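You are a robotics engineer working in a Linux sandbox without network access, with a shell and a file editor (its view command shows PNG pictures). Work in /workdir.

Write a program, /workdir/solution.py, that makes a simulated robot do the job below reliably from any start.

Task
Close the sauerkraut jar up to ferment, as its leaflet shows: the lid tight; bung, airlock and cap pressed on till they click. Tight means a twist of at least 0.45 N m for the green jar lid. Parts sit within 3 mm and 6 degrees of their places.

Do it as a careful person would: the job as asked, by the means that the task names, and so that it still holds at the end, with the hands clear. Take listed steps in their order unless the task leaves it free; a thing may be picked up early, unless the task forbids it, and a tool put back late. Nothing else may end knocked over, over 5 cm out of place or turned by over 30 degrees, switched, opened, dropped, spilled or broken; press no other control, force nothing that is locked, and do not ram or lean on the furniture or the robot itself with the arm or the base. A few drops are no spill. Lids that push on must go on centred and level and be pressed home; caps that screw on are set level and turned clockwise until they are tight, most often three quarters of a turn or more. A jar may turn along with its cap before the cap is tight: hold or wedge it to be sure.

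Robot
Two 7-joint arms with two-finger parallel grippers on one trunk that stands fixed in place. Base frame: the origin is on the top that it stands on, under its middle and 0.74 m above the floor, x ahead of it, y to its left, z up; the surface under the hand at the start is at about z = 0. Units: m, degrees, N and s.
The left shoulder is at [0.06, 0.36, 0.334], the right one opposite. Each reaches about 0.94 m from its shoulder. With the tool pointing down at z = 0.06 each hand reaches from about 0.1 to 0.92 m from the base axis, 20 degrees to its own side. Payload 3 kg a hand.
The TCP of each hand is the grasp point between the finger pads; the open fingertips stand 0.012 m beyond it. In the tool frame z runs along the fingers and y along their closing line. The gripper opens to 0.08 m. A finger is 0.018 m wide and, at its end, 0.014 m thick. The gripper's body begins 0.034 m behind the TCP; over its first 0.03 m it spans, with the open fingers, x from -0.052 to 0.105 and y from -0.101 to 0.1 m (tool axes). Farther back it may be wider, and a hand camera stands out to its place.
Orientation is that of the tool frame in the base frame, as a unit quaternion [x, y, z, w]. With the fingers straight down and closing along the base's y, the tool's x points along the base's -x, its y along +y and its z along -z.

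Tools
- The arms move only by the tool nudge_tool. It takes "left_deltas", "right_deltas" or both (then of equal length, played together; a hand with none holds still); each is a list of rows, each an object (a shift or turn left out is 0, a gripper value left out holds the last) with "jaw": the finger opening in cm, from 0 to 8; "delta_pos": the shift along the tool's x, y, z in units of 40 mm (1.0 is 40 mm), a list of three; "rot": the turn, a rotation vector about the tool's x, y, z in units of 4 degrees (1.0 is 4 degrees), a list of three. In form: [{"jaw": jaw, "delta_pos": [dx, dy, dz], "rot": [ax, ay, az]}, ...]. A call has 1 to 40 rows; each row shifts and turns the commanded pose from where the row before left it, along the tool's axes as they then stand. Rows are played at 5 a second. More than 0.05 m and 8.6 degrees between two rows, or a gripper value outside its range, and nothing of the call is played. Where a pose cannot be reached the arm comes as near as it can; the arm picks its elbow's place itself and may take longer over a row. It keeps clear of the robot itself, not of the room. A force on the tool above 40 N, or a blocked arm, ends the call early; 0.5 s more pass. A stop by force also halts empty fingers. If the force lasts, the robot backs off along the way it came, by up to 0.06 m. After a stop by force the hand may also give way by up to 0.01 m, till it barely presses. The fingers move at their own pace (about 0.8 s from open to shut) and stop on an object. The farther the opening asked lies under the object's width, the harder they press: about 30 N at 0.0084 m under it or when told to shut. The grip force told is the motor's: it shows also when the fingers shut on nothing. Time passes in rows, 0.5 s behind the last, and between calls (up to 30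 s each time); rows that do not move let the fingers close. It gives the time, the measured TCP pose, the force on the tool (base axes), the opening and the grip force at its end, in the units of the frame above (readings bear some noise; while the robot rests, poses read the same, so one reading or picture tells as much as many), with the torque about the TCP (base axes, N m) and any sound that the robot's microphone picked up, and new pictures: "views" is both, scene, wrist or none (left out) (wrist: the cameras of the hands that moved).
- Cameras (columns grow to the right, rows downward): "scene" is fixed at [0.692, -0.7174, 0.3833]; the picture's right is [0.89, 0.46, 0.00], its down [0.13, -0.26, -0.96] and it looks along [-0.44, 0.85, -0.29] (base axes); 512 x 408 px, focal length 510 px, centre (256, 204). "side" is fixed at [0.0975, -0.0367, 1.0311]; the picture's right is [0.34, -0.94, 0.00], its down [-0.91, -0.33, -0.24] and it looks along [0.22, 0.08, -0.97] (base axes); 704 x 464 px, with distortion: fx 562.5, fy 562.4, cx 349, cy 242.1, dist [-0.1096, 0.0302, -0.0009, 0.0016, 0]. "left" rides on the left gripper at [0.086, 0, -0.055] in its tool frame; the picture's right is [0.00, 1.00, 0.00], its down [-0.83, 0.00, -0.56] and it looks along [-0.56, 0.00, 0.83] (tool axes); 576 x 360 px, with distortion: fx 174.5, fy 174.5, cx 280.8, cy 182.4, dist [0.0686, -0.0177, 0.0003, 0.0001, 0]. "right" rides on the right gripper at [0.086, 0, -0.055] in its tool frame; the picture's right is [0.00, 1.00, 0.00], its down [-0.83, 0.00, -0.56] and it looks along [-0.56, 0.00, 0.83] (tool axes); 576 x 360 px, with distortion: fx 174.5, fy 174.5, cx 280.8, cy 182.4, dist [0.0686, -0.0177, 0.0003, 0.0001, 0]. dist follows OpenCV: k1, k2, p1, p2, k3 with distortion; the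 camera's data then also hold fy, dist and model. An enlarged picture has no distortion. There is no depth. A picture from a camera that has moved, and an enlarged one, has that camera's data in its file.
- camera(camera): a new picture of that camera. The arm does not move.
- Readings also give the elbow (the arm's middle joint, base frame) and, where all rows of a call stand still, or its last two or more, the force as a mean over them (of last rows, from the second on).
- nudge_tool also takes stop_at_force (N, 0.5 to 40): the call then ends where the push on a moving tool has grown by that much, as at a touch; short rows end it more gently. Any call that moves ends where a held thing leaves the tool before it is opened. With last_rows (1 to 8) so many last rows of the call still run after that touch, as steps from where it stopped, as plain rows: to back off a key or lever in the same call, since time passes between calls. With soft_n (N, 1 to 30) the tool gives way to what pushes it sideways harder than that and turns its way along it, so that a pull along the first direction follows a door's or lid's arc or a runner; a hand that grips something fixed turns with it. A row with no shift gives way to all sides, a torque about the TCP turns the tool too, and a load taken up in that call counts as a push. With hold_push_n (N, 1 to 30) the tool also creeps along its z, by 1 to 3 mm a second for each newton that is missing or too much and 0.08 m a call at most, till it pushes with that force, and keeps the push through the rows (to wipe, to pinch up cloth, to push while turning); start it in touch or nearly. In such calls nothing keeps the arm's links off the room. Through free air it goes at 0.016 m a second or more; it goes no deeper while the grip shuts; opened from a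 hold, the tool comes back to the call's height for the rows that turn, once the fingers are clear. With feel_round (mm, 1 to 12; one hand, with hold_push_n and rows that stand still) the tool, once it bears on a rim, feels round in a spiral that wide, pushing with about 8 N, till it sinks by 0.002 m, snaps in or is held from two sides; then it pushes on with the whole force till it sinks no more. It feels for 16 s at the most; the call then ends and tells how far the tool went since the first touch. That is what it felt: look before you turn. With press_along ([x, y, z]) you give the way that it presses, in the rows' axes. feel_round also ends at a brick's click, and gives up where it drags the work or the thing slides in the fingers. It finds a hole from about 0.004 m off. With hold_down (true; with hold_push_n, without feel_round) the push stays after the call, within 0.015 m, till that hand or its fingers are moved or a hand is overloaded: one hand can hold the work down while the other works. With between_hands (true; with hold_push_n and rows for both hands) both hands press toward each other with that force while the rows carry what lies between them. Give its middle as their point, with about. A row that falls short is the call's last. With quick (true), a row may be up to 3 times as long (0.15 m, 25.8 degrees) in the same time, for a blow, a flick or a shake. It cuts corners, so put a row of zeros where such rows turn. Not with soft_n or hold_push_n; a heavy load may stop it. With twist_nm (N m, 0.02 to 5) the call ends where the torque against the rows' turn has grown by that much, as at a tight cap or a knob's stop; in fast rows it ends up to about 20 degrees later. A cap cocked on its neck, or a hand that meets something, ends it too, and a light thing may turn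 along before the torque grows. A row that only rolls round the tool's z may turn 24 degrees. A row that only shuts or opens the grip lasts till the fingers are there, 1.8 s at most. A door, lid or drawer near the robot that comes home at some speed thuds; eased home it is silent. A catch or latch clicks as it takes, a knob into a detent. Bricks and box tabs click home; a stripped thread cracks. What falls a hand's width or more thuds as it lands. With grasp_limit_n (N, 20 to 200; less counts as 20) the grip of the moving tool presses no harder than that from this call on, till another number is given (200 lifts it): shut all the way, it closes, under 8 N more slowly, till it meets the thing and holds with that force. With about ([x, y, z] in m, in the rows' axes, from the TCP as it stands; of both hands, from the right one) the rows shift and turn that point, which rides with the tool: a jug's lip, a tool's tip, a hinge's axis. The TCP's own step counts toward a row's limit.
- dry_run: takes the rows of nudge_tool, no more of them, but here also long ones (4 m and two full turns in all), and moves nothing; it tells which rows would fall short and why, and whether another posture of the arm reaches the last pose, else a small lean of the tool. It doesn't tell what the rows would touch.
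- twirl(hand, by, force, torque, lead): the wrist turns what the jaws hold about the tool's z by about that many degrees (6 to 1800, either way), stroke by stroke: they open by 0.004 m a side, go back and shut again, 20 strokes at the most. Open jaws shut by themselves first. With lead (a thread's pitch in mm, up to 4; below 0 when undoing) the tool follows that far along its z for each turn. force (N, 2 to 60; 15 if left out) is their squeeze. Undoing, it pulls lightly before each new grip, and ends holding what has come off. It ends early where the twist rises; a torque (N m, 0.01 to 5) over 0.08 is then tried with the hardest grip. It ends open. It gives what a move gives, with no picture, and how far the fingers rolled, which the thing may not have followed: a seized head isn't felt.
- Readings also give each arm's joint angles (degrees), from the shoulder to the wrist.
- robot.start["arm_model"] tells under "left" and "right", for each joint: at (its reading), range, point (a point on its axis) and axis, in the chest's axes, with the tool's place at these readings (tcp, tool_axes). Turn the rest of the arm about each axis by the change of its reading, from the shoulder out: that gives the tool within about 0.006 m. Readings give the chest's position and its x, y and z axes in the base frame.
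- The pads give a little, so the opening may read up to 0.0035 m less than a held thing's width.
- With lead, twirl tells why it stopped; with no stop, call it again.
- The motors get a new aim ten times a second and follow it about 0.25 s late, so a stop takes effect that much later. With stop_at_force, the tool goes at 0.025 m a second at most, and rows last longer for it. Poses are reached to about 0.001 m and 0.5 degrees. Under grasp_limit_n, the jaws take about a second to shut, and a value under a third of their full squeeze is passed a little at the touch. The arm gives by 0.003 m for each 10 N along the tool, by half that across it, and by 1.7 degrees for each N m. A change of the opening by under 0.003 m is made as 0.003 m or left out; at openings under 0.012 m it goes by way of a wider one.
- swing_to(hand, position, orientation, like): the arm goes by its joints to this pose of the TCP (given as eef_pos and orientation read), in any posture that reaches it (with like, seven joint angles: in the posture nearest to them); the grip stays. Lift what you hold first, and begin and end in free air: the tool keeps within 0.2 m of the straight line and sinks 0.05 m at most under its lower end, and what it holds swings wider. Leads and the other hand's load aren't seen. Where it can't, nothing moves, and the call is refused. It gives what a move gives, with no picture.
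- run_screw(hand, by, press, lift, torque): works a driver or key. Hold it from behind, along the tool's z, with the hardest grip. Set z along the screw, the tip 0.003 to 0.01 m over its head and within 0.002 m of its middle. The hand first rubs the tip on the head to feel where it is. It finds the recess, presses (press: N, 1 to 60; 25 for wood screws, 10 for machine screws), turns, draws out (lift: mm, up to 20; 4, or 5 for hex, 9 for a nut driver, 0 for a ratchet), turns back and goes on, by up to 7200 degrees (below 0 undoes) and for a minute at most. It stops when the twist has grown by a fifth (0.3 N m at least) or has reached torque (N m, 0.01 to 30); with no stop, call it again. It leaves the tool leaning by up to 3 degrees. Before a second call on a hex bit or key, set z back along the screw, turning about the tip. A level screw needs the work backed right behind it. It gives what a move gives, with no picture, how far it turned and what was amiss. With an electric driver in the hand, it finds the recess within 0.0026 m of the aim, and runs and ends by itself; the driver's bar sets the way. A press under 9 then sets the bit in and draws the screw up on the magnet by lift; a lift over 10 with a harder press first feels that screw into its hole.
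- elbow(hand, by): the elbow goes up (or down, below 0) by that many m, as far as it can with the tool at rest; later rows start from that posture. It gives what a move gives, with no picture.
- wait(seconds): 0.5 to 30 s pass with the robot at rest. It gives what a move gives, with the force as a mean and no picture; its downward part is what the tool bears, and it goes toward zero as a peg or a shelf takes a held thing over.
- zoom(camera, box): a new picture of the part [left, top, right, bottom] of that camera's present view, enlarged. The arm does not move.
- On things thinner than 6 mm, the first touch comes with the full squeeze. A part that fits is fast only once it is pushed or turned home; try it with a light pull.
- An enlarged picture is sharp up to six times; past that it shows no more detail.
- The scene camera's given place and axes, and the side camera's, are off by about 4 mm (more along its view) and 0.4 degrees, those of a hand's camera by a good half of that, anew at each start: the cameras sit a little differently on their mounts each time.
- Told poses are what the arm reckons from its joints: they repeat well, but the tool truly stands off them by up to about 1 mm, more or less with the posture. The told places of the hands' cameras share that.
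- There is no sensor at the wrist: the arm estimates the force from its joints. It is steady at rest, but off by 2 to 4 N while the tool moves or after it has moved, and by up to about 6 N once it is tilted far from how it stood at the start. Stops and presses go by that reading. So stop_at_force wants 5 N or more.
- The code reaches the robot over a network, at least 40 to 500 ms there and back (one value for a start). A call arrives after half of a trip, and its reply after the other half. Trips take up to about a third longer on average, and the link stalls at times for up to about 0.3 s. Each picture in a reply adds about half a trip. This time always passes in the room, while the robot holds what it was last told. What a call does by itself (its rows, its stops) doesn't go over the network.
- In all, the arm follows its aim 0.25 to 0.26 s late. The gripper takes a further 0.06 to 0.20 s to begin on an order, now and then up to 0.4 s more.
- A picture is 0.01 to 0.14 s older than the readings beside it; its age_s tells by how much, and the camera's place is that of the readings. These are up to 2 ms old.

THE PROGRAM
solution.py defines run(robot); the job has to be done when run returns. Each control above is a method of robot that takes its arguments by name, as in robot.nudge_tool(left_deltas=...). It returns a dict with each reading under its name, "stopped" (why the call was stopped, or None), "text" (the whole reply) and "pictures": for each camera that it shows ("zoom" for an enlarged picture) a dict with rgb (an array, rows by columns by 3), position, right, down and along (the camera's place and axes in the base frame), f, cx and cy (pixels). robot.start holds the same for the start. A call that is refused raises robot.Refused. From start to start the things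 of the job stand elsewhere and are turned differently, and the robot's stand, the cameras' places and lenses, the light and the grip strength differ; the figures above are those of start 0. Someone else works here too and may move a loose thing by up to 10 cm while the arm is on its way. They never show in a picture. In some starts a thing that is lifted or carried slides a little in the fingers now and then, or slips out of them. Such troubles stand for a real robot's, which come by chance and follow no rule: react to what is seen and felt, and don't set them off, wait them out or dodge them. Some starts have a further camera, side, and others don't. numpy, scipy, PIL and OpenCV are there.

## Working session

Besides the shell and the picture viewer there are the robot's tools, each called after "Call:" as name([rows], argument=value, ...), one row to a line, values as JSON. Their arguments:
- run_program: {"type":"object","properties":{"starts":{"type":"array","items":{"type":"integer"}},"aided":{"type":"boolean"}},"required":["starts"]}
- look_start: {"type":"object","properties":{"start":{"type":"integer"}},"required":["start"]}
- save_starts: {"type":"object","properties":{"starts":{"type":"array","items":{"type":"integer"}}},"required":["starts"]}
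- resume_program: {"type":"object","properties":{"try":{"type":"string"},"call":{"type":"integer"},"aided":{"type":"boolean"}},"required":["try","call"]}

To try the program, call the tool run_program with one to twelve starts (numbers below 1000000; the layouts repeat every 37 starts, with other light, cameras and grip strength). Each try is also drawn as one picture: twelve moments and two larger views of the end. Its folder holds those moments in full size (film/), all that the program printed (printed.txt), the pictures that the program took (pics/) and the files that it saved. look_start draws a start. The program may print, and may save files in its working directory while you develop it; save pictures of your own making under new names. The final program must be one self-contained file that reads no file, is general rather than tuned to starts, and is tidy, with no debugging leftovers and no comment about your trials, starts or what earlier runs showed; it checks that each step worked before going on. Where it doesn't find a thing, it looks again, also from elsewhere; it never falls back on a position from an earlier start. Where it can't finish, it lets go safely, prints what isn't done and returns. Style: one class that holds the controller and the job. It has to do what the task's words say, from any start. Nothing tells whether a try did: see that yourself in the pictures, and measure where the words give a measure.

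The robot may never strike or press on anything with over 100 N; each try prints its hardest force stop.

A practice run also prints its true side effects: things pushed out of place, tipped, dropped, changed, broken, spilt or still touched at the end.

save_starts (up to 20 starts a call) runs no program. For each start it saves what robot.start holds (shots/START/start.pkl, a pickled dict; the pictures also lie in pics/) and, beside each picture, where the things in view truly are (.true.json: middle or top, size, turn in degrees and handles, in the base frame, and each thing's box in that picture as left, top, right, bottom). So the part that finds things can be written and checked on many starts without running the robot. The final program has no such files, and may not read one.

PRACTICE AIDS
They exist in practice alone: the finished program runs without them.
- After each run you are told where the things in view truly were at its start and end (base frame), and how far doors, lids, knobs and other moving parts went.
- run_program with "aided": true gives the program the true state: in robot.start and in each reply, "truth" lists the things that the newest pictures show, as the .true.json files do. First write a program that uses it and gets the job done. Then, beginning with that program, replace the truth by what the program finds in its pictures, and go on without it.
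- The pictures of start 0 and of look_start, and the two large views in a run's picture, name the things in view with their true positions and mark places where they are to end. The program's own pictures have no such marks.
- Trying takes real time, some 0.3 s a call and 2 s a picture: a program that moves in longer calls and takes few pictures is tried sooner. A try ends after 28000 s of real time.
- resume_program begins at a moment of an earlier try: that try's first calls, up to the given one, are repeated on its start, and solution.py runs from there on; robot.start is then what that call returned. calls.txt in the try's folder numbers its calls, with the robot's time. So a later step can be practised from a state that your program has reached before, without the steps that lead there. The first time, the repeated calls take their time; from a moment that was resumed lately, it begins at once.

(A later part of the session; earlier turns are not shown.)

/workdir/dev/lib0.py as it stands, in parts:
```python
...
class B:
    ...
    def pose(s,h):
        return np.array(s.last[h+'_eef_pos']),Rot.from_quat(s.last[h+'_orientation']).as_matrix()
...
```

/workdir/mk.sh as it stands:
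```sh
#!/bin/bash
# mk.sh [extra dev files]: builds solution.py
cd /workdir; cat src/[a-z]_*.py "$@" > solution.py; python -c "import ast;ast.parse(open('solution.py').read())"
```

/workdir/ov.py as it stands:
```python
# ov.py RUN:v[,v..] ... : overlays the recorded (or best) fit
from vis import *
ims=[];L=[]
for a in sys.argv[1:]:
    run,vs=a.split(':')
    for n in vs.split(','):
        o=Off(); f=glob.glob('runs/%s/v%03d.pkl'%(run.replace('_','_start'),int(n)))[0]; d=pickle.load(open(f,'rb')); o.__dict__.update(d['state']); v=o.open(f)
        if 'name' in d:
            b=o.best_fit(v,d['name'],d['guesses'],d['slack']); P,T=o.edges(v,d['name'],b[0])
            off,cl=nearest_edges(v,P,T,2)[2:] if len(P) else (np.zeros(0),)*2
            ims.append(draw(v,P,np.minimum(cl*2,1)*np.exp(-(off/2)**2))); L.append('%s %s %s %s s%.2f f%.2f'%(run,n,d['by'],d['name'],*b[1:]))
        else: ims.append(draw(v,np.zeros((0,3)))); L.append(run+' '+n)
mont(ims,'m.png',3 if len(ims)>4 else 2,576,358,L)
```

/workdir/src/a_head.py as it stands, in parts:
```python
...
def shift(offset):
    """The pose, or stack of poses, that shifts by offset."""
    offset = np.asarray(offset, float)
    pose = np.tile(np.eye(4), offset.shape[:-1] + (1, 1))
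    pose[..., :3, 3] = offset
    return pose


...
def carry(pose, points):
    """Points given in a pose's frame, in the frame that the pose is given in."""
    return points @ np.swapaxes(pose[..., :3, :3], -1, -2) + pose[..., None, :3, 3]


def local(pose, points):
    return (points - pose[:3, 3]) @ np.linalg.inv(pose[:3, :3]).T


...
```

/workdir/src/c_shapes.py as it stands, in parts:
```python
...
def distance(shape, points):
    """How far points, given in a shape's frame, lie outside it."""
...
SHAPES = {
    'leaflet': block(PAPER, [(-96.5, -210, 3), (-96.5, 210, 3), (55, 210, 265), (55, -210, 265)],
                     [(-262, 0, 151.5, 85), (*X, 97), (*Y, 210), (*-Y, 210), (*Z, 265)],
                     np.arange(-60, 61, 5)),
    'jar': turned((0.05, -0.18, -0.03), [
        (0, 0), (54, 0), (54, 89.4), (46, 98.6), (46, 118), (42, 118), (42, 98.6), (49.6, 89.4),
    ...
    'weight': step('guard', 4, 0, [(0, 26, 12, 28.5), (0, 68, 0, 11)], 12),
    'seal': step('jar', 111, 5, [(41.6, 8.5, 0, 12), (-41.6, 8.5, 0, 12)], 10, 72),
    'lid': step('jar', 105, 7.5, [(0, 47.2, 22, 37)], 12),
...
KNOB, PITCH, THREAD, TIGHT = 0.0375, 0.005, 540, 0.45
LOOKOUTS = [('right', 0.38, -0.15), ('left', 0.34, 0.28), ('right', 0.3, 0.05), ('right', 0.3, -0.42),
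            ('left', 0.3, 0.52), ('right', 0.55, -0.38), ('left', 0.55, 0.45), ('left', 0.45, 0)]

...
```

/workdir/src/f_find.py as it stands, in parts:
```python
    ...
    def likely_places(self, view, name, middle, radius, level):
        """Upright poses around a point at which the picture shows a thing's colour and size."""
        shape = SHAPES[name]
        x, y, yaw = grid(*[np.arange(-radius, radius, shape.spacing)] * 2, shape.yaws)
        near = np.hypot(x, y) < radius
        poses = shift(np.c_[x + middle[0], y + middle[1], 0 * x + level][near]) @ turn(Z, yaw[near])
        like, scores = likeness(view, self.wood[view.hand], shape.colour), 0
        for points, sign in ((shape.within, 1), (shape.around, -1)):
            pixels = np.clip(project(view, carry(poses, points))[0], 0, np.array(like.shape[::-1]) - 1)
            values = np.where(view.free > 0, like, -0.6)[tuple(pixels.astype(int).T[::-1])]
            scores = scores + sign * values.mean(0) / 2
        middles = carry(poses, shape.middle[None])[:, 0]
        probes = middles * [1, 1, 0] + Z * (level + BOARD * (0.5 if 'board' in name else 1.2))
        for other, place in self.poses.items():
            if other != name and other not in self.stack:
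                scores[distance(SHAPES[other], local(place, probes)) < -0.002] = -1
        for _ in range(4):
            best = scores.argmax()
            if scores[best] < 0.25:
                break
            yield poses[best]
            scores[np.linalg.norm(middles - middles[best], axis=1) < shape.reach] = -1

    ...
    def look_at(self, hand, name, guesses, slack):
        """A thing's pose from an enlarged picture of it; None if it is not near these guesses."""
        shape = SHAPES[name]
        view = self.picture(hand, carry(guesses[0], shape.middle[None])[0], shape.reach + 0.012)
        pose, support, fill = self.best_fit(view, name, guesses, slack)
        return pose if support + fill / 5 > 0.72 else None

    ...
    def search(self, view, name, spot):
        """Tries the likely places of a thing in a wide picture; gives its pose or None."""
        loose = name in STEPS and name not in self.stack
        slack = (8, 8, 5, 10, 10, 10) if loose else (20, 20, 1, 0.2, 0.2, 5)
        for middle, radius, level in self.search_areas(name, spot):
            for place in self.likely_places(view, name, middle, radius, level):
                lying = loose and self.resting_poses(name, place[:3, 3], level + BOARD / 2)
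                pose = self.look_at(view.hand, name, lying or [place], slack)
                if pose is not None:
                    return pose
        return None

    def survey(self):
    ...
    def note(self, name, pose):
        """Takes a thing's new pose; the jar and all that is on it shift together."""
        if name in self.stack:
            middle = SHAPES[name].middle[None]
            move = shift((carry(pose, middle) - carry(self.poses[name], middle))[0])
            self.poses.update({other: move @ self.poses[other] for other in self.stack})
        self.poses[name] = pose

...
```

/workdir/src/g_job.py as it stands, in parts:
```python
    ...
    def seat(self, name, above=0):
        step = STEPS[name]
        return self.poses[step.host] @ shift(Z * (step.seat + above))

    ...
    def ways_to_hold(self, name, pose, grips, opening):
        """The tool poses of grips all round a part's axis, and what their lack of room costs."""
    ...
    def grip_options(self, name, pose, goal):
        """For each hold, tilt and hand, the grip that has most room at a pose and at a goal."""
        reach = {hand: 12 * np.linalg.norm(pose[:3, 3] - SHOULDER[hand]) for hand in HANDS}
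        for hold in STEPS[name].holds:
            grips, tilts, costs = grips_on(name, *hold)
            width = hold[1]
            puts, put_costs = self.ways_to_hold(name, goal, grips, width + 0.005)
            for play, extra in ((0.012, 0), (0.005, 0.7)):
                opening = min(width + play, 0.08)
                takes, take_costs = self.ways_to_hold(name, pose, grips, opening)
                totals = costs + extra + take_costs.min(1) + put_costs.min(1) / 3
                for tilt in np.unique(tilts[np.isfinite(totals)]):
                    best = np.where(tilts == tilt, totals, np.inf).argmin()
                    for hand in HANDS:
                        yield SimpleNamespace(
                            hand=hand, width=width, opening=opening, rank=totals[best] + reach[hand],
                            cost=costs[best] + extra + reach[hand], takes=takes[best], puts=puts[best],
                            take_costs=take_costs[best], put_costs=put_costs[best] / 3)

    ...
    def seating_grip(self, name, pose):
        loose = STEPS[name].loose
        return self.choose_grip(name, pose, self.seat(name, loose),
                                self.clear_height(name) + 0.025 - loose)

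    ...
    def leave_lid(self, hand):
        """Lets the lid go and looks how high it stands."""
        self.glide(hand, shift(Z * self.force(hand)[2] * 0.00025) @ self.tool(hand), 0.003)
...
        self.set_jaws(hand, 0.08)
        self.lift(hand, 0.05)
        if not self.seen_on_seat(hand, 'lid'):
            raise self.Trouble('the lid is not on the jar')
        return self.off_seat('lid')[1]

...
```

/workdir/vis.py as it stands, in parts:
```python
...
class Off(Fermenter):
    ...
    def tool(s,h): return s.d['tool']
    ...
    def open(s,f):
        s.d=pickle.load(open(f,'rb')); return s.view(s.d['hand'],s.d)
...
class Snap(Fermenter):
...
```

```bash
cd /workdir; for d in runs/04[3-9]_* runs/05* runs/06*; do echo "$d $(grep -h 'now \|FINAL' $d/log.txt | grep -o 'seal \[[^]]*\] t[0-9]*' | tr '\n' ' ') $(grep -c 'passed its limit' $d/log.txt)"; done; python ov.py 052_1:$(awk '/=== add lid/,0' runs/052_start1/log.txt | grep 'check_host jar' | head -1 | sed 's/.* v\([0-9]*\) .*/\1/'),$(grep 'seen_on_seat seal' runs/052_start1/log.txt | head -1 | sed 's/.* v\([0-9]*\) .*/\1/') 056_31:42,46;  ./lg 052_start1 170 | sed -n '/=== add seal/,/=== add lid/p' | tail -9
```

```text
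runs/043_start0 seal [  0   1 117] t0  0
runs/044_start0  0
runs/045_start0  0
runs/046_start1 seal [  0   0 117] t0 seal [ -1  -1 117] t0  64
runs/046_start3 seal [ -1  -1 117] t0 seal [ -1  -1 117] t0  1
runs/046_start4 seal [ -1   0 117] t0 seal [ -1   0 117] t0  1
runs/047_start1 seal [  0   0 117] t0  1
runs/048_start1  0
runs/049_start1  1
runs/050_start1  1
runs/051_start3 seal [ -1  -1 117] t0  0
runs/052_start1 seal [ -2   0 117] t0 seal [ -1   0 117] t0  1
runs/052_start11 seal [  0   0 117] t0 seal [  0   0 117] t0  0
runs/052_start2 seal [  0   0 117] t0 seal [  0   0 117] t0  2
runs/052_start21 seal [  0   0 117] t0 seal [  0   1 117] t0  0
runs/053_start2 seal [  0   0 117] t0  0
runs/054_start2 seal [  0   0 117] t0  0
runs/055_start2 seal [  0   0 117] t0  1
runs/056_start11 seal [  0   0 117] t0 seal [  0  -1 117] t0  0
runs/056_start13 seal [  0   0 117] t0 seal [  0   0 117] t0  0
runs/056_start21 seal [  0  -1 117] t0 seal [  0   0 117] t0  1
runs/056_start31 seal [  1   0 117] t0 seal [  1   0 117] t0  1
runs/057_start31 seal [  1   0 117] t0  0
runs/058_start31  1
runs/059_start31 seal [  0   1 118] t1  1
runs/060_start13 seal [  0   0 117] t0  0
runs/061_start31 seal [  0   0 117] t0  0
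runs/062_start31  0
[125 188]     left {'stop_at_force': 6} stopped in row 5  F F [ 0.7 -0.2  0.3] T [0.26, -0.15, 0.16] at [300.1  15.6 130.5]
[125 188] * let go [0.5 6.2 0.1]
[131 194] v39 check_host jar OK sup 0.75 fill 0.60 at [284.9  53.9  58.7] tilt 0.4 err [-0.1  0.9 -0.3] 0 0.2s
[132 194] v40 seen_on_seat seal OK sup 0.95 fill 0.60 at [283.   53.1 122.7] tilt 1.2 err [-0.   0.1 -0.3] 1 0.2s
[132 194] * off seat seal True [2.2 6.  0.8]
[142 206] !! GUARD [ 2. -1.]
[142 207] * press [-1.4  0.  25.5] 0.3
[145 210] now guard [ 1 -1 97] t0 weight [ 2 -2 98] t0 seal [ -2   0 117] t0
[145 210] === add lid
```

View /workdir/m.png

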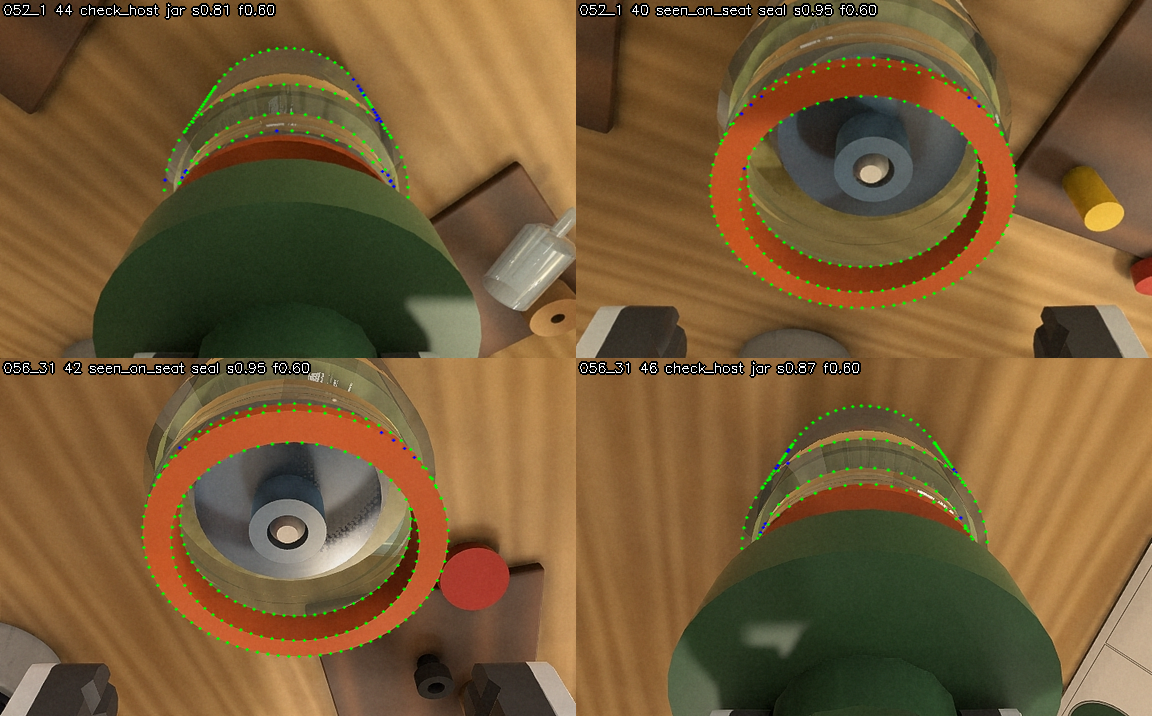

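```bash
cd /workdir; python - <<'EOF'
p='src/g_job.py'; t=open(p).read()
t=t.replace('''            puts, put_costs = self.ways_to_hold(name, goal, grips, width + 0.005)
''','''            puts, put_costs = self.ways_to_hold(name, goal, grips, width + 0.005)
            put_costs = np.maximum(put_costs, self.ways_to_hold(name, goal, grips, width)[1])
''')
t=t.replace('''        self.poses['lid'][2, 3] = self.tool(hand)[2, 3] - KNOB
        self.note('lid', shift(self.tool(hand)[:3, 3] - KNOB * Z))
''','''        self.poses['lid'] = self.seat('lid', PITCH * self.thread_left / 360)
        self.note('lid', shift([*self.tool(hand)[:2, 3], self.poses['lid'][2, 3]]))
''')
open(p,'w').write(t)
p='src/c_shapes.py'; t=open(p).read()
t=t.replace("[(41.6, 8.5, 0, 12), (-41.6, 8.5, 0, 12)]","[(41.6, 8.5, 4, 12), (-41.6, 8.5, 4, 12)]")
t=t.replace("('left', 0.55, 0.45), ('left', 0.45, 0)]","('left', 0.55, 0.45), ('left', 0.45, 0),\n            ('left', 0.14, 0.22), ('right', 0.14, -0.22)]")
open(p,'w').write(t)
p='src/f_find.py'; t=open(p).read()
t=t.replace("return pose if support + fill / 5 > 0.72 else None","return pose if fill > 0 and support + fill / 5 > 0.72 else None")
open(p,'w').write(t)
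EOF
cat runs/05[26]_*/log.txt runs/046*/log.txt | grep " OK sup" | awk '{for(i=1;i<=NF;i++) if($i=="fill" && $(i+1)<0.3) print $4,$5,$6,$i,$(i+1)}' | sort | uniq -c | sort -k5 -n | head -30
cat > t28.py <<'EOF'
from vis import *
for f in sorted(glob.glob('runs/05[26]_*/s*_take_seal.pkl')):
    s=Snap(f); t0=time.time(); g=s.seating_grip('seal',s.poses['seal']); print(f,g.hand,g.pose[:3,3]*1000,round(np.degrees(np.arctan2(-g.pose[2,0],-g.pose[2,2]))),'%.1f %.1fs'%(g.cost,time.time()-t0))
EOF
python t28.py
```

```text
      1 inspect bell OK fill 0.00
      1 inspect bell OK fill 0.07
      1 inspect bell OK fill 0.11
      1 inspect bell OK fill 0.28
      1 search bell OK fill -0.09
      1 search bell OK fill -0.14
      1 search bell OK fill -0.17
      1 search bell OK fill -0.21
      1 search bell OK fill -0.31
      1 search bell OK fill -0.34
      1 search bell OK fill -0.35
      1 search bell OK fill -0.38
      1 search body OK fill -0.53
      1 search body OK fill -0.56
      1 search body OK fill -0.57
      1 search large board fill 0.07
      1 search large board fill 0.15
      1 search large board fill 0.24
      1 search large board fill 0.27
      1 search stand OK fill -0.14
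      1 search stand OK fill -0.21
      1 search stand OK fill 0.00
      1 search stand OK fill 0.02
      1 search stand OK fill 0.05
      1 search stand OK fill 0.07
      1 search stand OK fill 0.08
      1 search stand OK fill 0.10
      1 search stand OK fill 0.24
      1 take bell OK fill -0.54
      1 take bell OK fill 0.06
runs/052_start1/s110_take_seal.pkl left [-36.75 -19.49  16.  ] 0 10.3 0.6s
runs/052_start11/s103_take_seal.pkl left [ -7.49 -40.92  16.  ] 0 9.9 0.5s
runs/052_start2/s092_take_seal.pkl left [38.46 15.86 16.  ] 0 10.7 0.5s
runs/052_start2/s107_take_seal.pkl left [ 4.77 41.33 16.  ] 0 10.8 0.4s
runs/052_start21/s092_take_seal.pkl left [ 38.53 -15.69  16.  ] 0 9.8 0.5s
runs/056_start11/s118_take_seal.pkl left [-40.89   7.64  16.  ] 0 10.0 0.5s
runs/056_start13/s114_take_seal.pkl left [-40.37 -10.05  16.  ] 0 9.8 0.5s
runs/056_start21/s094_take_seal.pkl left [24.94 33.29 16.  ] 0 9.9 0.5s
runs/056_start31/s090_take_seal.pkl left [31.06 27.67 16.  ] 0 10.6 0.7s
```

```bash
cd /workdir; python - <<'EOF'
p='src/f_find.py'; t=open(p).read()
t=t.replace("return pose if fill > 0 and support + fill / 5 > 0.72 else None","return pose if support + fill / 5 > 0.72 else None")
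t=t.replace("if other != name and other not in self.stack:","if other != name and not {name, other} <= set(self.stack):")
t=t.replace('''                if pose is not None:
                    return pose
        return None
''','''                if pose is not None and not (loose and self.in_jar(name, pose)):
                    return pose
        return None

    def in_jar(self, name, pose):
        """Whether a pose lies inside the jar, whose glass can look like a clear part."""
        middle = carry(pose, SHAPES[name].middle[None])
        return 'jar' in self.poses and distance(SHAPES['jar'], local(self.poses['jar'], middle))[0] < 0
''')
open(p,'w').write(t)
EOF
./mk.sh dev/log.py
```

```text
(no output)
```

Call:
run_program(starts=[31,1,5,8], aided=true)

```text
start 31: the program ran to its end; ended at 477 s after 357 calls; force stops 0; side effects: none; picture: runs/063_start31/film.png
truly, at the start (base frame, m): sauerkraut jar middle [0.286, 0.112, 0.059], turned -82.0 degrees; cabbage guard middle [0.238, 0.432, 0.027], turned -64.0 degrees; stoneware weight middle [0.27, 0.324, 0.024], turned -81.0 degrees; jar seal middle [0.362, 0.462, 0.015], turned -97.0 degrees; airlock bell middle [0.402, -0.211, 0.01], turned -147.0 degrees; green jar lid middle [0.397, 0.302, 0.028], turned 7.0 degrees; rubber bung middle [0.32, -0.1, 0.022], turned -121.0 degrees; airlock body middle [0.309, 0.041, 0.018], turned -114.0 degrees; airlock cap middle [0.361, -0.024, 0.013], turned 134.0 degrees; fermenting jar leaflet middle [0.578, 0.079, 0.133], turned -89.0 degrees; jar parts board middle [0.306, 0.344, 0.005], turned -84.0 degrees; airlock board middle [0.32, -0.109, 0.017], turned -96.0 degrees
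truly, at the end (base frame, m): sauerkraut jar middle [0.285, 0.112, 0.059], turned -84.0 degrees; cabbage guard middle [0.286, 0.112, 0.097], turned -141.0 degrees; stoneware weight middle [0.286, 0.111, 0.098], turned -52.0 degrees; jar seal middle [0.286, 0.112, 0.117], turned -164.0 degrees; airlock bell middle [0.286, 0.112, 0.182], turned 12.0 degrees; green jar lid middle [0.285, 0.112, 0.123], turned 170.0 degrees; rubber bung middle [0.285, 0.112, 0.142], turned -85.0 degrees; airlock body middle [0.285, 0.112, 0.172], turned 48.0 degrees; airlock cap middle [0.285, 0.112, 0.207], turned 161.0 degrees
[]

start 1: the program ran to its end; ended at 657 s after 430 calls; force stops 0; side effects: none; picture: runs/063_start1/film.png
truly, at the start (base frame, m): sauerkraut jar middle [0.284, 0.055, 0.059], turned 57.0 degrees; cabbage guard middle [0.196, 0.396, 0.027], turned 123.0 degrees; stoneware weight middle [0.227, 0.227, 0.024], turned -106.0 degrees; jar seal middle [0.318, 0.462, 0.011], turned -14.0 degrees; airlock bell middle [0.264, -0.099, 0.027], turned -46.0 degrees; green jar lid middle [0.369, 0.242, 0.028], turned -88.0 degrees; rubber bung middle [0.394, -0.231, 0.013], turned 81.0 degrees; airlock body middle [0.361, -0.117, 0.027], turned -62.0 degrees; airlock cap middle [0.221, -0.205, 0.013], turned 57.0 degrees; fermenting jar leaflet middle [0.566, 0.097, 0.133], turned -93.0 degrees; airlock board middle [0.305, -0.14, 0.017], turned -90.0 degrees
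truly, at the end (base frame, m): sauerkraut jar middle [0.284, 0.054, 0.059], turned 54.0 degrees; cabbage guard middle [0.284, 0.054, 0.097], turned 58.0 degrees; stoneware weight middle [0.284, 0.054, 0.098], turned -124.0 degrees; jar seal middle [0.285, 0.053, 0.117], turned -48.0 degrees; airlock bell middle [0.264, -0.099, 0.027], turned -46.0 degrees; green jar lid middle [0.284, 0.054, 0.124], turned 72.0 degrees; rubber bung middle [0.284, 0.054, 0.142], turned -160.0 degrees; airlock body middle [0.284, 0.053, 0.173], turned -89.0 degrees; airlock cap middle [0.221, -0.205, 0.013], turned 57.0 degrees
Not done: body, bell, cap; the jar is not where it was.
['the bung has slipped out of the fingers', 'the jar is not where it was', 'the jar is not where it was', 'the jar is not where it was', 'the jar is not where it was', 'the jar is not where it was', 'the jar is not where it was', 'the jar is not where it was', 'the jar is not where it was']

start 5: the program ran to its end; ended at 843 s after 453 calls; force stops 0; side effects: none; picture: runs/063_start5/film.png
truly, at the start (base frame, m): sauerkraut jar middle [0.341, 0.025, 0.059], turned -91.0 degrees; cabbage guard middle [0.258, 0.362, 0.027], turned 163.0 degrees; stoneware weight middle [0.242, 0.204, 0.024], turned 170.0 degrees; jar seal middle [0.418, 0.346, 0.015], turned -23.0 degrees; airlock bell middle [0.422, -0.288, 0.01], turned -3.0 degrees; green jar lid middle [0.405, 0.168, 0.028], turned -96.0 degrees; rubber bung middle [0.442, -0.097, 0.013], turned 112.0 degrees; airlock body middle [0.277, -0.09, 0.018], turned 101.0 degrees; airlock cap middle [0.269, -0.237, 0.014], turned 132.0 degrees; airlock board middle [0.355, -0.19, 0.017], turned -90.0 degrees; fermenting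 jar leaflet middle [0.623, -0.027, 0.133], turned -89.0 degrees; jar parts board middle [0.352, 0.234, 0.005], turned -96.0 degrees
truly, at the end (base frame, m): sauerkraut jar middle [0.34, 0.026, 0.059], turned -95.0 degrees; cabbage guard middle [0.34, 0.026, 0.097], turned 163.0 degrees; stoneware weight middle [0.34, 0.025, 0.098], turned 137.0 degrees; jar seal middle [0.34, 0.025, 0.117], turned -95.0 degrees; airlock bell middle [0.34, 0.025, 0.182], turned -166.0 degrees; green jar lid middle [0.34, 0.026, 0.123], turned 45.0 degrees; rubber bung middle [0.34, 0.026, 0.142], turned 119.0 degrees; airlock body middle [0.34, 0.026, 0.172], turned 95.0 degrees; airlock cap middle [0.34, 0.026, 0.207], turned 91.0 degrees
['the bell has slipped out of the fingers']

start 8: the program ran to its end; ended at 904 s after 474 calls; force stops 1, the hardest at 41 N; side effects: none; picture: runs/063_start8/film.png
truly, at the start (base frame, m): sauerkraut jar middle [0.271, -0.009, 0.059], turned -172.0 degrees; cabbage guard middle [0.288, 0.361, 0.025], turned -172.0 degrees; stoneware weight middle [0.202, 0.169, 0.024], turned -3.0 degrees; jar seal middle [0.463, 0.275, 0.012], turned 90.0 degrees; airlock bell middle [0.217, -0.089, 0.01], turned 25.0 degrees; green jar lid middle [0.327, 0.155, 0.028], turned 157.0 degrees; rubber bung middle [0.373, -0.278, 0.012], turned -166.0 degrees; airlock body middle [0.367, -0.19, 0.027], turned -179.0 degrees; airlock cap middle [0.385, -0.108, 0.012], turned 99.0 degrees; fermenting jar leaflet middle [0.565, -0.001, 0.133], turned -88.0 degrees; jar parts board middle [0.32, 0.225, 0.005], turned -90.0 degrees; airlock board middle [0.299, -0.185, 0.017], turned -87.0 degrees
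truly, at the end (base frame, m): sauerkraut jar middle [0.269, -0.01, 0.059], turned -176.0 degrees; cabbage guard middle [0.273, -0.011, 0.097], turned -143.0 degrees; stoneware weight middle [0.274, -0.012, 0.098], turned -7.0 degrees; jar seal middle [0.269, -0.011, 0.117], turned 64.0 degrees; airlock bell middle [0.269, -0.011, 0.182], turned 125.0 degrees; green jar lid middle [0.269, -0.01, 0.123], turned -57.0 degrees; rubber bung middle [0.269, -0.01, 0.142], turned 143.0 degrees; airlock body middle [0.269, -0.01, 0.172], turned -26.0 degrees; airlock cap middle [0.269, -0.01, 0.207], turned 141.0 degrees
['the bell is not where it was', 'the bell is not where it was', 'the bell is not where it was']
```

```bash
cd /workdir; ./sm 063 230; grep -h "off seat seal" runs/063*/log.txt
```

```text
## 063_start1
[73 90] * centred guard [-0.2  0.4  0.1] true [0. 0.] 0
[175 233] * PEEK v48 [-0.3  0.3] 0.95 0.99 [0. 0.]
[188 252] * run down False 236 [-0.6  1.   9.7]
[211 277] * TWIST True 6 19/9/1 36/12/1 35/16/3 45/21/3 62/21/2 77/24/3 z 142.1 jar 55 rel 342
[222 288] * PEEK v53 [-0.1  0.2] 0.94 0.99 [0. 0.]
[237 315] * TROUBLE Trouble('the bung has slipped out of the fingers') 
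[238 315] !! MOVED bung [0.394, -0.23, 0.047] 1 -> [0.44, -0.228, 0.015] 164
[239 316] !! MOVED bung [0.44, -0.228, 0.015] 164 -> [0.439, -0.224, 0.013] 180
[250 329] * LAY ANEW bung
[262 382] !! MOVED bung [0.442, -0.336, 0.024] 106 -> [0.436, -0.345, 0.011] 68
[338 492] * TROUBLE Trouble('the jar is not where it was') 
[350 512] * TROUBLE Trouble('the jar is not where it was') 
[362 534] * TROUBLE Trouble('the jar is not where it was') 
[375 558] * TROUBLE Trouble('the jar is not where it was') 
[388 582] * TROUBLE Trouble('the jar is not where it was') 
[402 609] * TROUBLE Trouble('the jar is not where it was') 
[416 634] * TROUBLE Trouble('the jar is not where it was') 
[428 654] * TROUBLE Trouble('the jar is not where it was') 
[430 657] FINAL guard [ 0  0 97] t0 weight [ 0  0 98] t0 seal [  1  -1 117] t0 lid [  0   0 124] t0 bung [  0   0 142] t0 body [  0  -1 173] t0 bell [ -20 -153   27] t0 cap [ -63 -259   13] t19
## 063_start31
[149 186] * PEEK v45 [-0.1 -0.3] 0.86 0.95 [0. 0.]
[162 205] * run down False 241 [-1.3 -4.3  9.1]
[186 231] * TWIST True 6 10/11/0 52/14/2 57/16/2 65/21/1 61/21/2 83/23/1 z 142.4 jar -83 rel 106
[197 242] * PEEK v50 [ 0.3 -0.2] 0.91 0.92 [0. 0.]
[357 477] FINAL guard [ 1  0 97] t0 weight [ 1 -1 98] t0 seal [  1   0 117] t0 lid [  0   0 123] t0 bung [  0   0 142] t0 body [  0   0 172] t0 bell [  1   0 182] t0 cap [  0   0 207] t0
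## 063_start5
[73 120] * centred guard [-0.  -0.   0.3] true [0. 0.] 0
[175 306] * PEEK v50 [-0.3  0.1] 0.85 0.99 [0. 0.]
[188 330] * run down False 230 [0.5 3.5 9.4]
[223 383] * TWIST False 15 50/27/6 61/25/3 64/21/1 53/26/5 55/27/5 52/23/3 50/25/1 42/23/2 43/29/1 35/26/3 31/26/2 45/24/1 z 142.1 jar -92 rel 220
[248 420] * TWIST True 5 54/13/1 53/19/3 61/18/3 60/24/1 68/24/2 z 142.2 jar -94 rel 220
[259 436] * PEEK v57 [-0.1  0.3] 0.87 0.99 [0. 0.]
[305 523] * LAY ANEW body
[317 582] !! MOVED body [0.399, -0.42, 0.022] 89 -> [0.397, -0.423, 0.018] 90
[370 688] * TROUBLE Trouble('the bell has slipped out of the fingers') 
[371 688] !! MOVED bell [0.474, -0.309, 0.01] 89 -> [0.488, -0.315, 0.01] 89
[453 842] FINAL guard [ 0  0 97] t0 weight [ 0 -1 98] t0 seal [  0  -1 117] t0 lid [  0   0 123] t0 bung [  0   0 142] t0 body [  0   0 172] t0 bell [  0  -1 182] t0 cap [  0   0 207] t0
## 063_start8
[113 185] * centred weight [-0.  -0.1  0.4] true [0. 0.] 0
[184 295] * PEEK v52 [-0.2 -0.4] 0.82 0.99 [0. 0.]
[198 318] * run down False 229 [ 4.9 -0.9 10.5]
[217 346]     left {} stopped in row 9 (left hand): the force on the tool passed its limit a [] F [-2.4 -3.9 -0.5] T [0.12, -0.3, -0.12] at [270.6 -11.  143. ]
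[217 346] * run down False 72 [-2.4 -3.9 -0.5]
[219 347] !! MOVED guard [0.271, -0.011, 0.097] 0 -> [0.276, -0.011, 0.097] 0
[219 347] !! MOVED weight [0.271, -0.011, 0.098] 0 -> [0.277, -0.011, 0.098] 0
[244 378] * TWIST True 7 -28/19/4 26/6/1 36/24/6 57/23/5 26/21/3 56/26/6 92/25/3 z 142.5 jar -175 rel 241
[245 378] !! MOVED weight [0.277, -0.014, 0.098] 0 -> [0.274, -0.011, 0.098] 0
[255 392] * PEEK v59 [ 1.7 -2.2] 0.46 0.90 [ 4. -1.]
[341 540] * LAY ANEW bell
[348 583] * TROUBLE Trouble('the bell is not where it was') 
[356 598] * LAY ANEW bell
[362 638] * TROUBLE Trouble('the bell is not where it was') 
[370 652] * LAY ANEW bell
[378 698] * TROUBLE Trouble('the bell is not where it was') 
[386 713] * LAY ANEW bell
[403 780] !! MOVED bell [0.401, -0.381, 0.013] 91 -> [0.4, -0.384, 0.01] 89
[474 903] FINAL guard [ 4 -1 97] t0 weight [ 5 -2 98] t0 seal [  0  -1 117] t0 lid [  0   0 123] t0 bung [  0   0 142] t0 body [  0   0 172] t0 bell [  0  -1 182] t0 cap [  0   0 207] t0
[133 183] * off seat seal True [0.4 4.8 0.4]
[107 135] * off seat seal True [0.8 5.3 0.2]
[131 233] * off seat seal True [1.1 5.1 0.4]
[141 232] * off seat seal True [0.3 4.3 0.1]
```

```bash
cd /workdir; ./lg 063_start8 200 | sed -n '/=== add lid/,/=== add bung/p'; ./lg 063_start1 170 | sed -n '/=== add body/,$p' | head -24; grep "take lid\|^1[5-9][0-9] left" runs/063_start8/swings.txt
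```

```text
[154 252] === add lid
[157 255] v46 inspect lid OK sup 0.92 fill 0.78 at [326.5 154.7  28. ] tilt 0.1 err [-0.5 -0.3 -0. ] 0 0.9s
[157 255] take lid left tcp [ 0.   0.  34.4] tilt 0 open 0.0592 [ 32.4  -6.6   5.8 167.6   2.3  19.1  -2. ]
[160 260] v47 take lid OK sup 0.92 fill 0.72 at [326.6 154.6  28. ] tilt 0.3 err [-0.4 -0.4 -0. ] 0 0.1s
[165 271] held 0.046 28.2
[169 275] v48 check_load lid OK sup 0.91 fill 1.00 at [270.8  -9.4 166.6] tilt 0.6 err [-0.2 -0.4  0.6] 1 0.4s
[169 275]   in hand moved [0.3 0.2 3.6] [-0.1 -0.5  0. ]
[170 275] v49 check_host jar OK sup 0.75 fill 0.60 at [270.8  -9.1  59.7] tilt 0.3 err [-0.2 -0.1  0.7] 0 0.1s
[173 282] * let go [1.2 9.5 0.4]
[179 289] v50 check_host jar OK sup 0.82 fill 0.60 at [270.4  -9.2  60. ] tilt 0.3 err [-0.6 -0.2  1. ] 0 0.1s
[180 289] v51 seen_on_seat lid OK sup 0.89 fill 0.60 at [270.7  -8.9 131.3] tilt 0.4 err [-0.3  0.1  0.3] 0 0.1s
[180 289] * off seat lid True [0.  6.7 0.2]
[184 295] * PEEK v52 [-0.2 -0.4] 0.82 0.99 [0. 0.]
[187 299] * grip lid 540 jar -172 rel 57
[198 318] * run down False 229 [ 4.9 -0.9 10.5]
[204 325] v53 check_host jar OK sup 0.91 fill 0.60 at [271.6  -8.8  60.3] tilt 0.1 err [0.6 0.2 1.3] 0 0.1s
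[205 325] v54 seen_on_seat lid OK sup 0.90 fill 0.60 at [271.4  -8.8 126.8] tilt 0.3 err [ 0.4  0.2 -0.2] 0 0.1s
[205 325] * off seat lid True [0.1 1.9 0.3]
[206 325] * grip lid 229 jar -172 rel 8
[217 346]     left {} stopped in row 9  hand): the force on the tool passed its limit a F [-2.4 -3.9 -0.5] T [0.12, -0.3, -0.12] at [270.6 -11.  143. ]
[217 346] * run down False 72 [-2.4 -3.9 -0.5]
[219 347] !! MOVED guard [0.271, -0.011, 0.097] 0 -> [0.276, -0.011, 0.097] 0
[219 347] !! MOVED weight [0.271, -0.011, 0.098] 0 -> [0.277, -0.011, 0.098] 0
[219 347] !! GUARD [4. 0.]
[223 352] v55 check_host jar OK sup 0.87 fill 0.60 at [271. -11.  60.] tilt 0.2 err [-1.  0.  1.] 0 0.1s
[224 352] v56 seen_on_seat lid OK sup 0.89 fill 0.60 at [271.1 -10.8 124.7] tilt 0.2 err [-0.9  0.2  0.7] 0 0.2s
[224 352] * off seat lid True [0.2 0.2 0.4]
[225 352] * grip lid 72 jar -167 rel 171
[236 370] * run down True 0 [ 0.   4.8 14.7]
[244 378] * TWIST True 7 -28/19/4 26/6/1 36/24/6 57/23/5 26/21/3 56/26/6 92/25/3 z 142.5 jar -175 rel 241
[245 378] !! MOVED weight [0.277, -0.014, 0.098] 0 -> [0.274, -0.011, 0.098] 0
[250 386] v57 check_host jar OK sup 0.84 fill 0.60 at [268.9 -10.2  60.1] tilt 0.1 err [-0.1 -0.2  1.1] 0 0.1s
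[251 386] v58 seen_on_seat lid OK sup 0.88 fill 0.60 at [268.9 -10.2 123.4] tilt 0.0 err [-0.1 -0.2 -0.6] 0 0.2s
[251 386] * off seat lid True [ 0.1 -1.2  0.2]
[255 392] * PEEK v59 [ 1.7 -2.2] 0.46 0.90 [ 4. -1.]
[257 396] now guard [ 4 -1 97] t0 weight [ 5 -1 98] t0 lid [  0   0 124] t0
[257 396] === add bung
[302 439] === add body
[305 442] v67 inspect body OK sup 0.70 fill 0.83 at [ 360.2 -117.4   25.7] tilt 88.3 err [-0.8 -0.4 -1.3] 90 0.8s
[308 447] v68 check_host bung OK sup 0.87 fill 0.60 at [284.9  52.7 142.5] tilt 0.2 err [ 0.9 -1.3  0.5] 1 0.1s
[308 447] take body right tcp [ 0.  -0.  49.5] tilt -90 open 0.047799999999999995 [ 35.5   2.5   3.7 159.7   0.4  19.4  10. ]
[312 453] v69 take body OK sup 0.85 fill 0.82 at [ 360.7 -117.7   27.2] tilt 90.1 err [-0.3 -0.7  0.2] 90 0.1s
[317 462] held 0.0344 18.2
[321 466] v70 check_load body OK sup 0.74 fill 1.00 at [285.8  51.8 220.4] tilt 0.4 err [ 0.8 -0.2 -0.6] 0 0.3s
[321 466]   in hand moved [-0.8  0.5 -0.8] [ 0.  -0.5  0.2]
[324 473]     right {'stop_at_force': 6} stopped in row 16  F F [-1.1  6.6  2.6] T [-0.17, 0.05, 0.51] at [284.6  52.7 185.4]
[324 473] * let go [0.6 0.1 0.5]
[331 482] v71 check_host bung NO sup 0.00 fill 0.60 at [284.7  71.  142.7] tilt 0.2 err [ 0.7 17.   0.7] 0 0.1s
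[338 492] * TROUBLE Trouble('the jar is not where it was') 
[338 492] === add body
[344 502] v74 check_host bung NO sup 0.38 fill 0.60 at [281.4  75.2 141.6] tilt 0.2 err [-2.6 21.2 -0.4] 0 0.1s
[350 512] * TROUBLE Trouble('the jar is not where it was') 
[350 512] === add body
[355 522] v77 check_host bung NO sup 0.39 fill 0.60 at [271.4  71.4 140.7] tilt 0.1 err [-12.6  17.4  -1.3] 0 0.1s
[362 534] * TROUBLE Trouble('the jar is not where it was') 
[362 534] === add body
[368 546] v80 check_host bung NO sup 0.00 fill 0.60 at [285.4  54.2 140.7] tilt 0.2 err [ 1.4  0.2 -1.3] 0 0.1s
[375 558] * TROUBLE Trouble('the jar is not where it was') 
[375 558] === add body
[381 570] v83 check_host bung NO sup 0.00 fill 0.60 at [263.9  53.9 140.8] tilt 0.2 err [-20.1  -0.1  -1.2] 0 0.1s
[388 582] * TROUBLE Trouble('the jar is not where it was') 
155 left [ 37.5 -17.2  -0.1 166.1  -0.7  41.1  -2. ] [ 36.5 -17.2   1.  166.   -0.2  41.2  -2.5]
158 left [ 32.4  -6.6   5.8 167.6   2.3  19.1  -2. ] [ 36.3  -6.4   1.3 167.3   0.8  19.5  -1. ]
166 left [ 36.6 -14.4   7.2 162.6   3.6  32.   -4. ] [ 34.4 -14.5   9.8 162.6   4.5  32.   -4.4]
167 left [ 37.3  -7.1  23.5 150.9   5.2  35.5  -8. ] [ 37.5  -7.   23.3 150.8   5.2  35.5  -7.8]
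```

```bash
cd /workdir; ./lg 063_start8 170 | sed -n '/=== add bell/,/=== add cap/p' | head -30; ./lg 063_start5 200 | sed -n '/grip lid/,/=== add bung/p' | grep -v " v[0-9]"; python ov.py 063_1:$(awk '/=== add body/,0' runs/063_start1/log.txt | grep 'check_host bung NO' | head -3 | sed 's/.* v\([0-9]*\) .*/\1/' | paste -sd,) 063_8:$(grep 'take bell NO' runs/063_start8/log.txt | head -3 | sed 's/.* v\([0-9]*\) .*/\1/' | paste -sd,)
```

```text
[337 536] === add bell
[341 540] v72 inspect bell OK sup 0.81 fill 0.08 at [216.5 -90.4   9. ] tilt 88.2 err [-0.5 -1.4 -1. ] 89 0.5s
[341 540] * LAY ANEW bell
[341 540] take bell right tcp [-5.9  1.2  7. ] tilt 105 open 0.033 [  14.1   14.3   19.7  153.4 -128.9  -15.1   52. ]
[348 583] v73 take bell NO sup 0.69 fill 0.04 at [216.3 -90.1  10.3] tilt 88.8 err [-0.7 -1.1  0.3] 89 0.1s
[348 583] * TROUBLE Trouble('the bell is not where it was') 
[350 587] === add bell
[356 598] v74 inspect bell OK sup 0.80 fill 0.04 at [216.3 -90.4   8.6] tilt 88.1 err [-0.7 -1.4 -1.4] 89 0.5s
[356 598] * LAY ANEW bell
[356 598] take bell right tcp [-6.  -0.1  7. ] tilt 105 open 0.033 [  47.3   12.5  -15.7  158.8 -105.6  -20.7   28. ]
[362 638] v75 take bell NO sup 0.72 fill -0.02 at [216.3 -90.   10.2] tilt 88.8 err [-0.7 -1.   0.2] 89 0.1s
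[362 638] * TROUBLE Trouble('the bell is not where it was') 
[364 642] === add bell
[370 652] v76 inspect bell OK sup 0.80 fill 0.13 at [216.1 -90.6   8.8] tilt 88.2 err [-0.9 -1.6 -1.2] 89 0.5s
[370 652] * LAY ANEW bell
[370 652] take bell right tcp [-5.8  1.5  7. ] tilt 105 open 0.033 [   2.7   17.3   36.9  148.8 -154.6  -13.6   82. ]
[378 698] v77 take bell NO sup 0.70 fill 0.05 at [216.5 -90.3  10.4] tilt 88.8 err [-0.5 -1.3  0.4] 89 0.1s
[378 698] * TROUBLE Trouble('the bell is not where it was') 
[380 702] === add bell
[386 713] v78 inspect bell OK sup 0.79 fill 0.02 at [216.2 -90.5   8.8] tilt 88.2 err [-0.8 -1.5 -1.2] 89 0.5s
[386 713] * LAY ANEW bell
[386 713] take bell left tcp [-6.  -0.  19.5] tilt -120 open 0.033 [ 35.3  34.4  36.6 116.3 -18.8  69.5  16. ]
[394 759] v79 take bell OK sup 0.98 fill 0.60 at [217.2 -89.7  10.3] tilt 88.7 err [ 0.2 -0.7  0.3] 89 0.1s
[399 769] held 0.0192 17.3
[402 780]     left {'stop_at_force': 6} stopped in row 30  F F [-0.3 -0.5 -1.4] T [-0.05, 0.06, -0.05] at [ 401.4 -379.4   20.6]
[402 780] * let go [ 386.2 -149.7   90.2]
[403 780] !! MOVED bell [0.401, -0.381, 0.013] 91 -> [0.4, -0.384, 0.01] 89
[411 799] v80 inspect bell OK sup 0.84 fill 0.64 at [ 400.2 -383.4    9.7] tilt 87.9 err [ 0.2  0.6 -0.3] 89 0.5s
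[411 799] take bell right tcp [-6.   0.1 39.5] tilt 60 open 0.033 [ -0.9  12.1  -2.2 143.3  -1.1  52.4  -2. ]
[414 804] v81 take bell OK sup 0.88 fill 0.68 at [ 400.2 -383.5   10.1] tilt 86.1 err [0.2 0.5 0.1] 89 0.1s
[178 310] * grip lid 540 jar -91 rel 36
[188 330] * run down False 230 [0.5 3.5 9.4]
[195 338] * off seat lid True [0.1 2.2 0.1]
[196 338] * grip lid 230 jar -91 rel 346
[207 361] * run down True 0 [-5.4 10.1 19.7]
[223 383] * TWIST False 15 50/27/6 61/25/3 64/21/1 53/26/5 55/27/5 52/23/3 50/25/1 42/23/2 43/29/1 35/26/3 31/26/2 45/24/1 z 142.1 jar -92 rel 220
[230 392] * off seat lid True [ 0.1 -1.2  0.2]
[231 392] * grip lid 0 jar -93 rel 220
[242 413] * run down True 0 [ 0.8 -1.4 10.2]
[248 420] * TWIST True 5 54/13/1 53/19/3 61/18/3 60/24/1 68/24/2 z 142.2 jar -94 rel 220
[255 429] * off seat lid True [ 0.2 -1.   0.4]
[261 441] now guard [ 0  0 97] t0 weight [ 0  0 98] t0 lid [  0   0 124] t0
[261 441] === add bung
```

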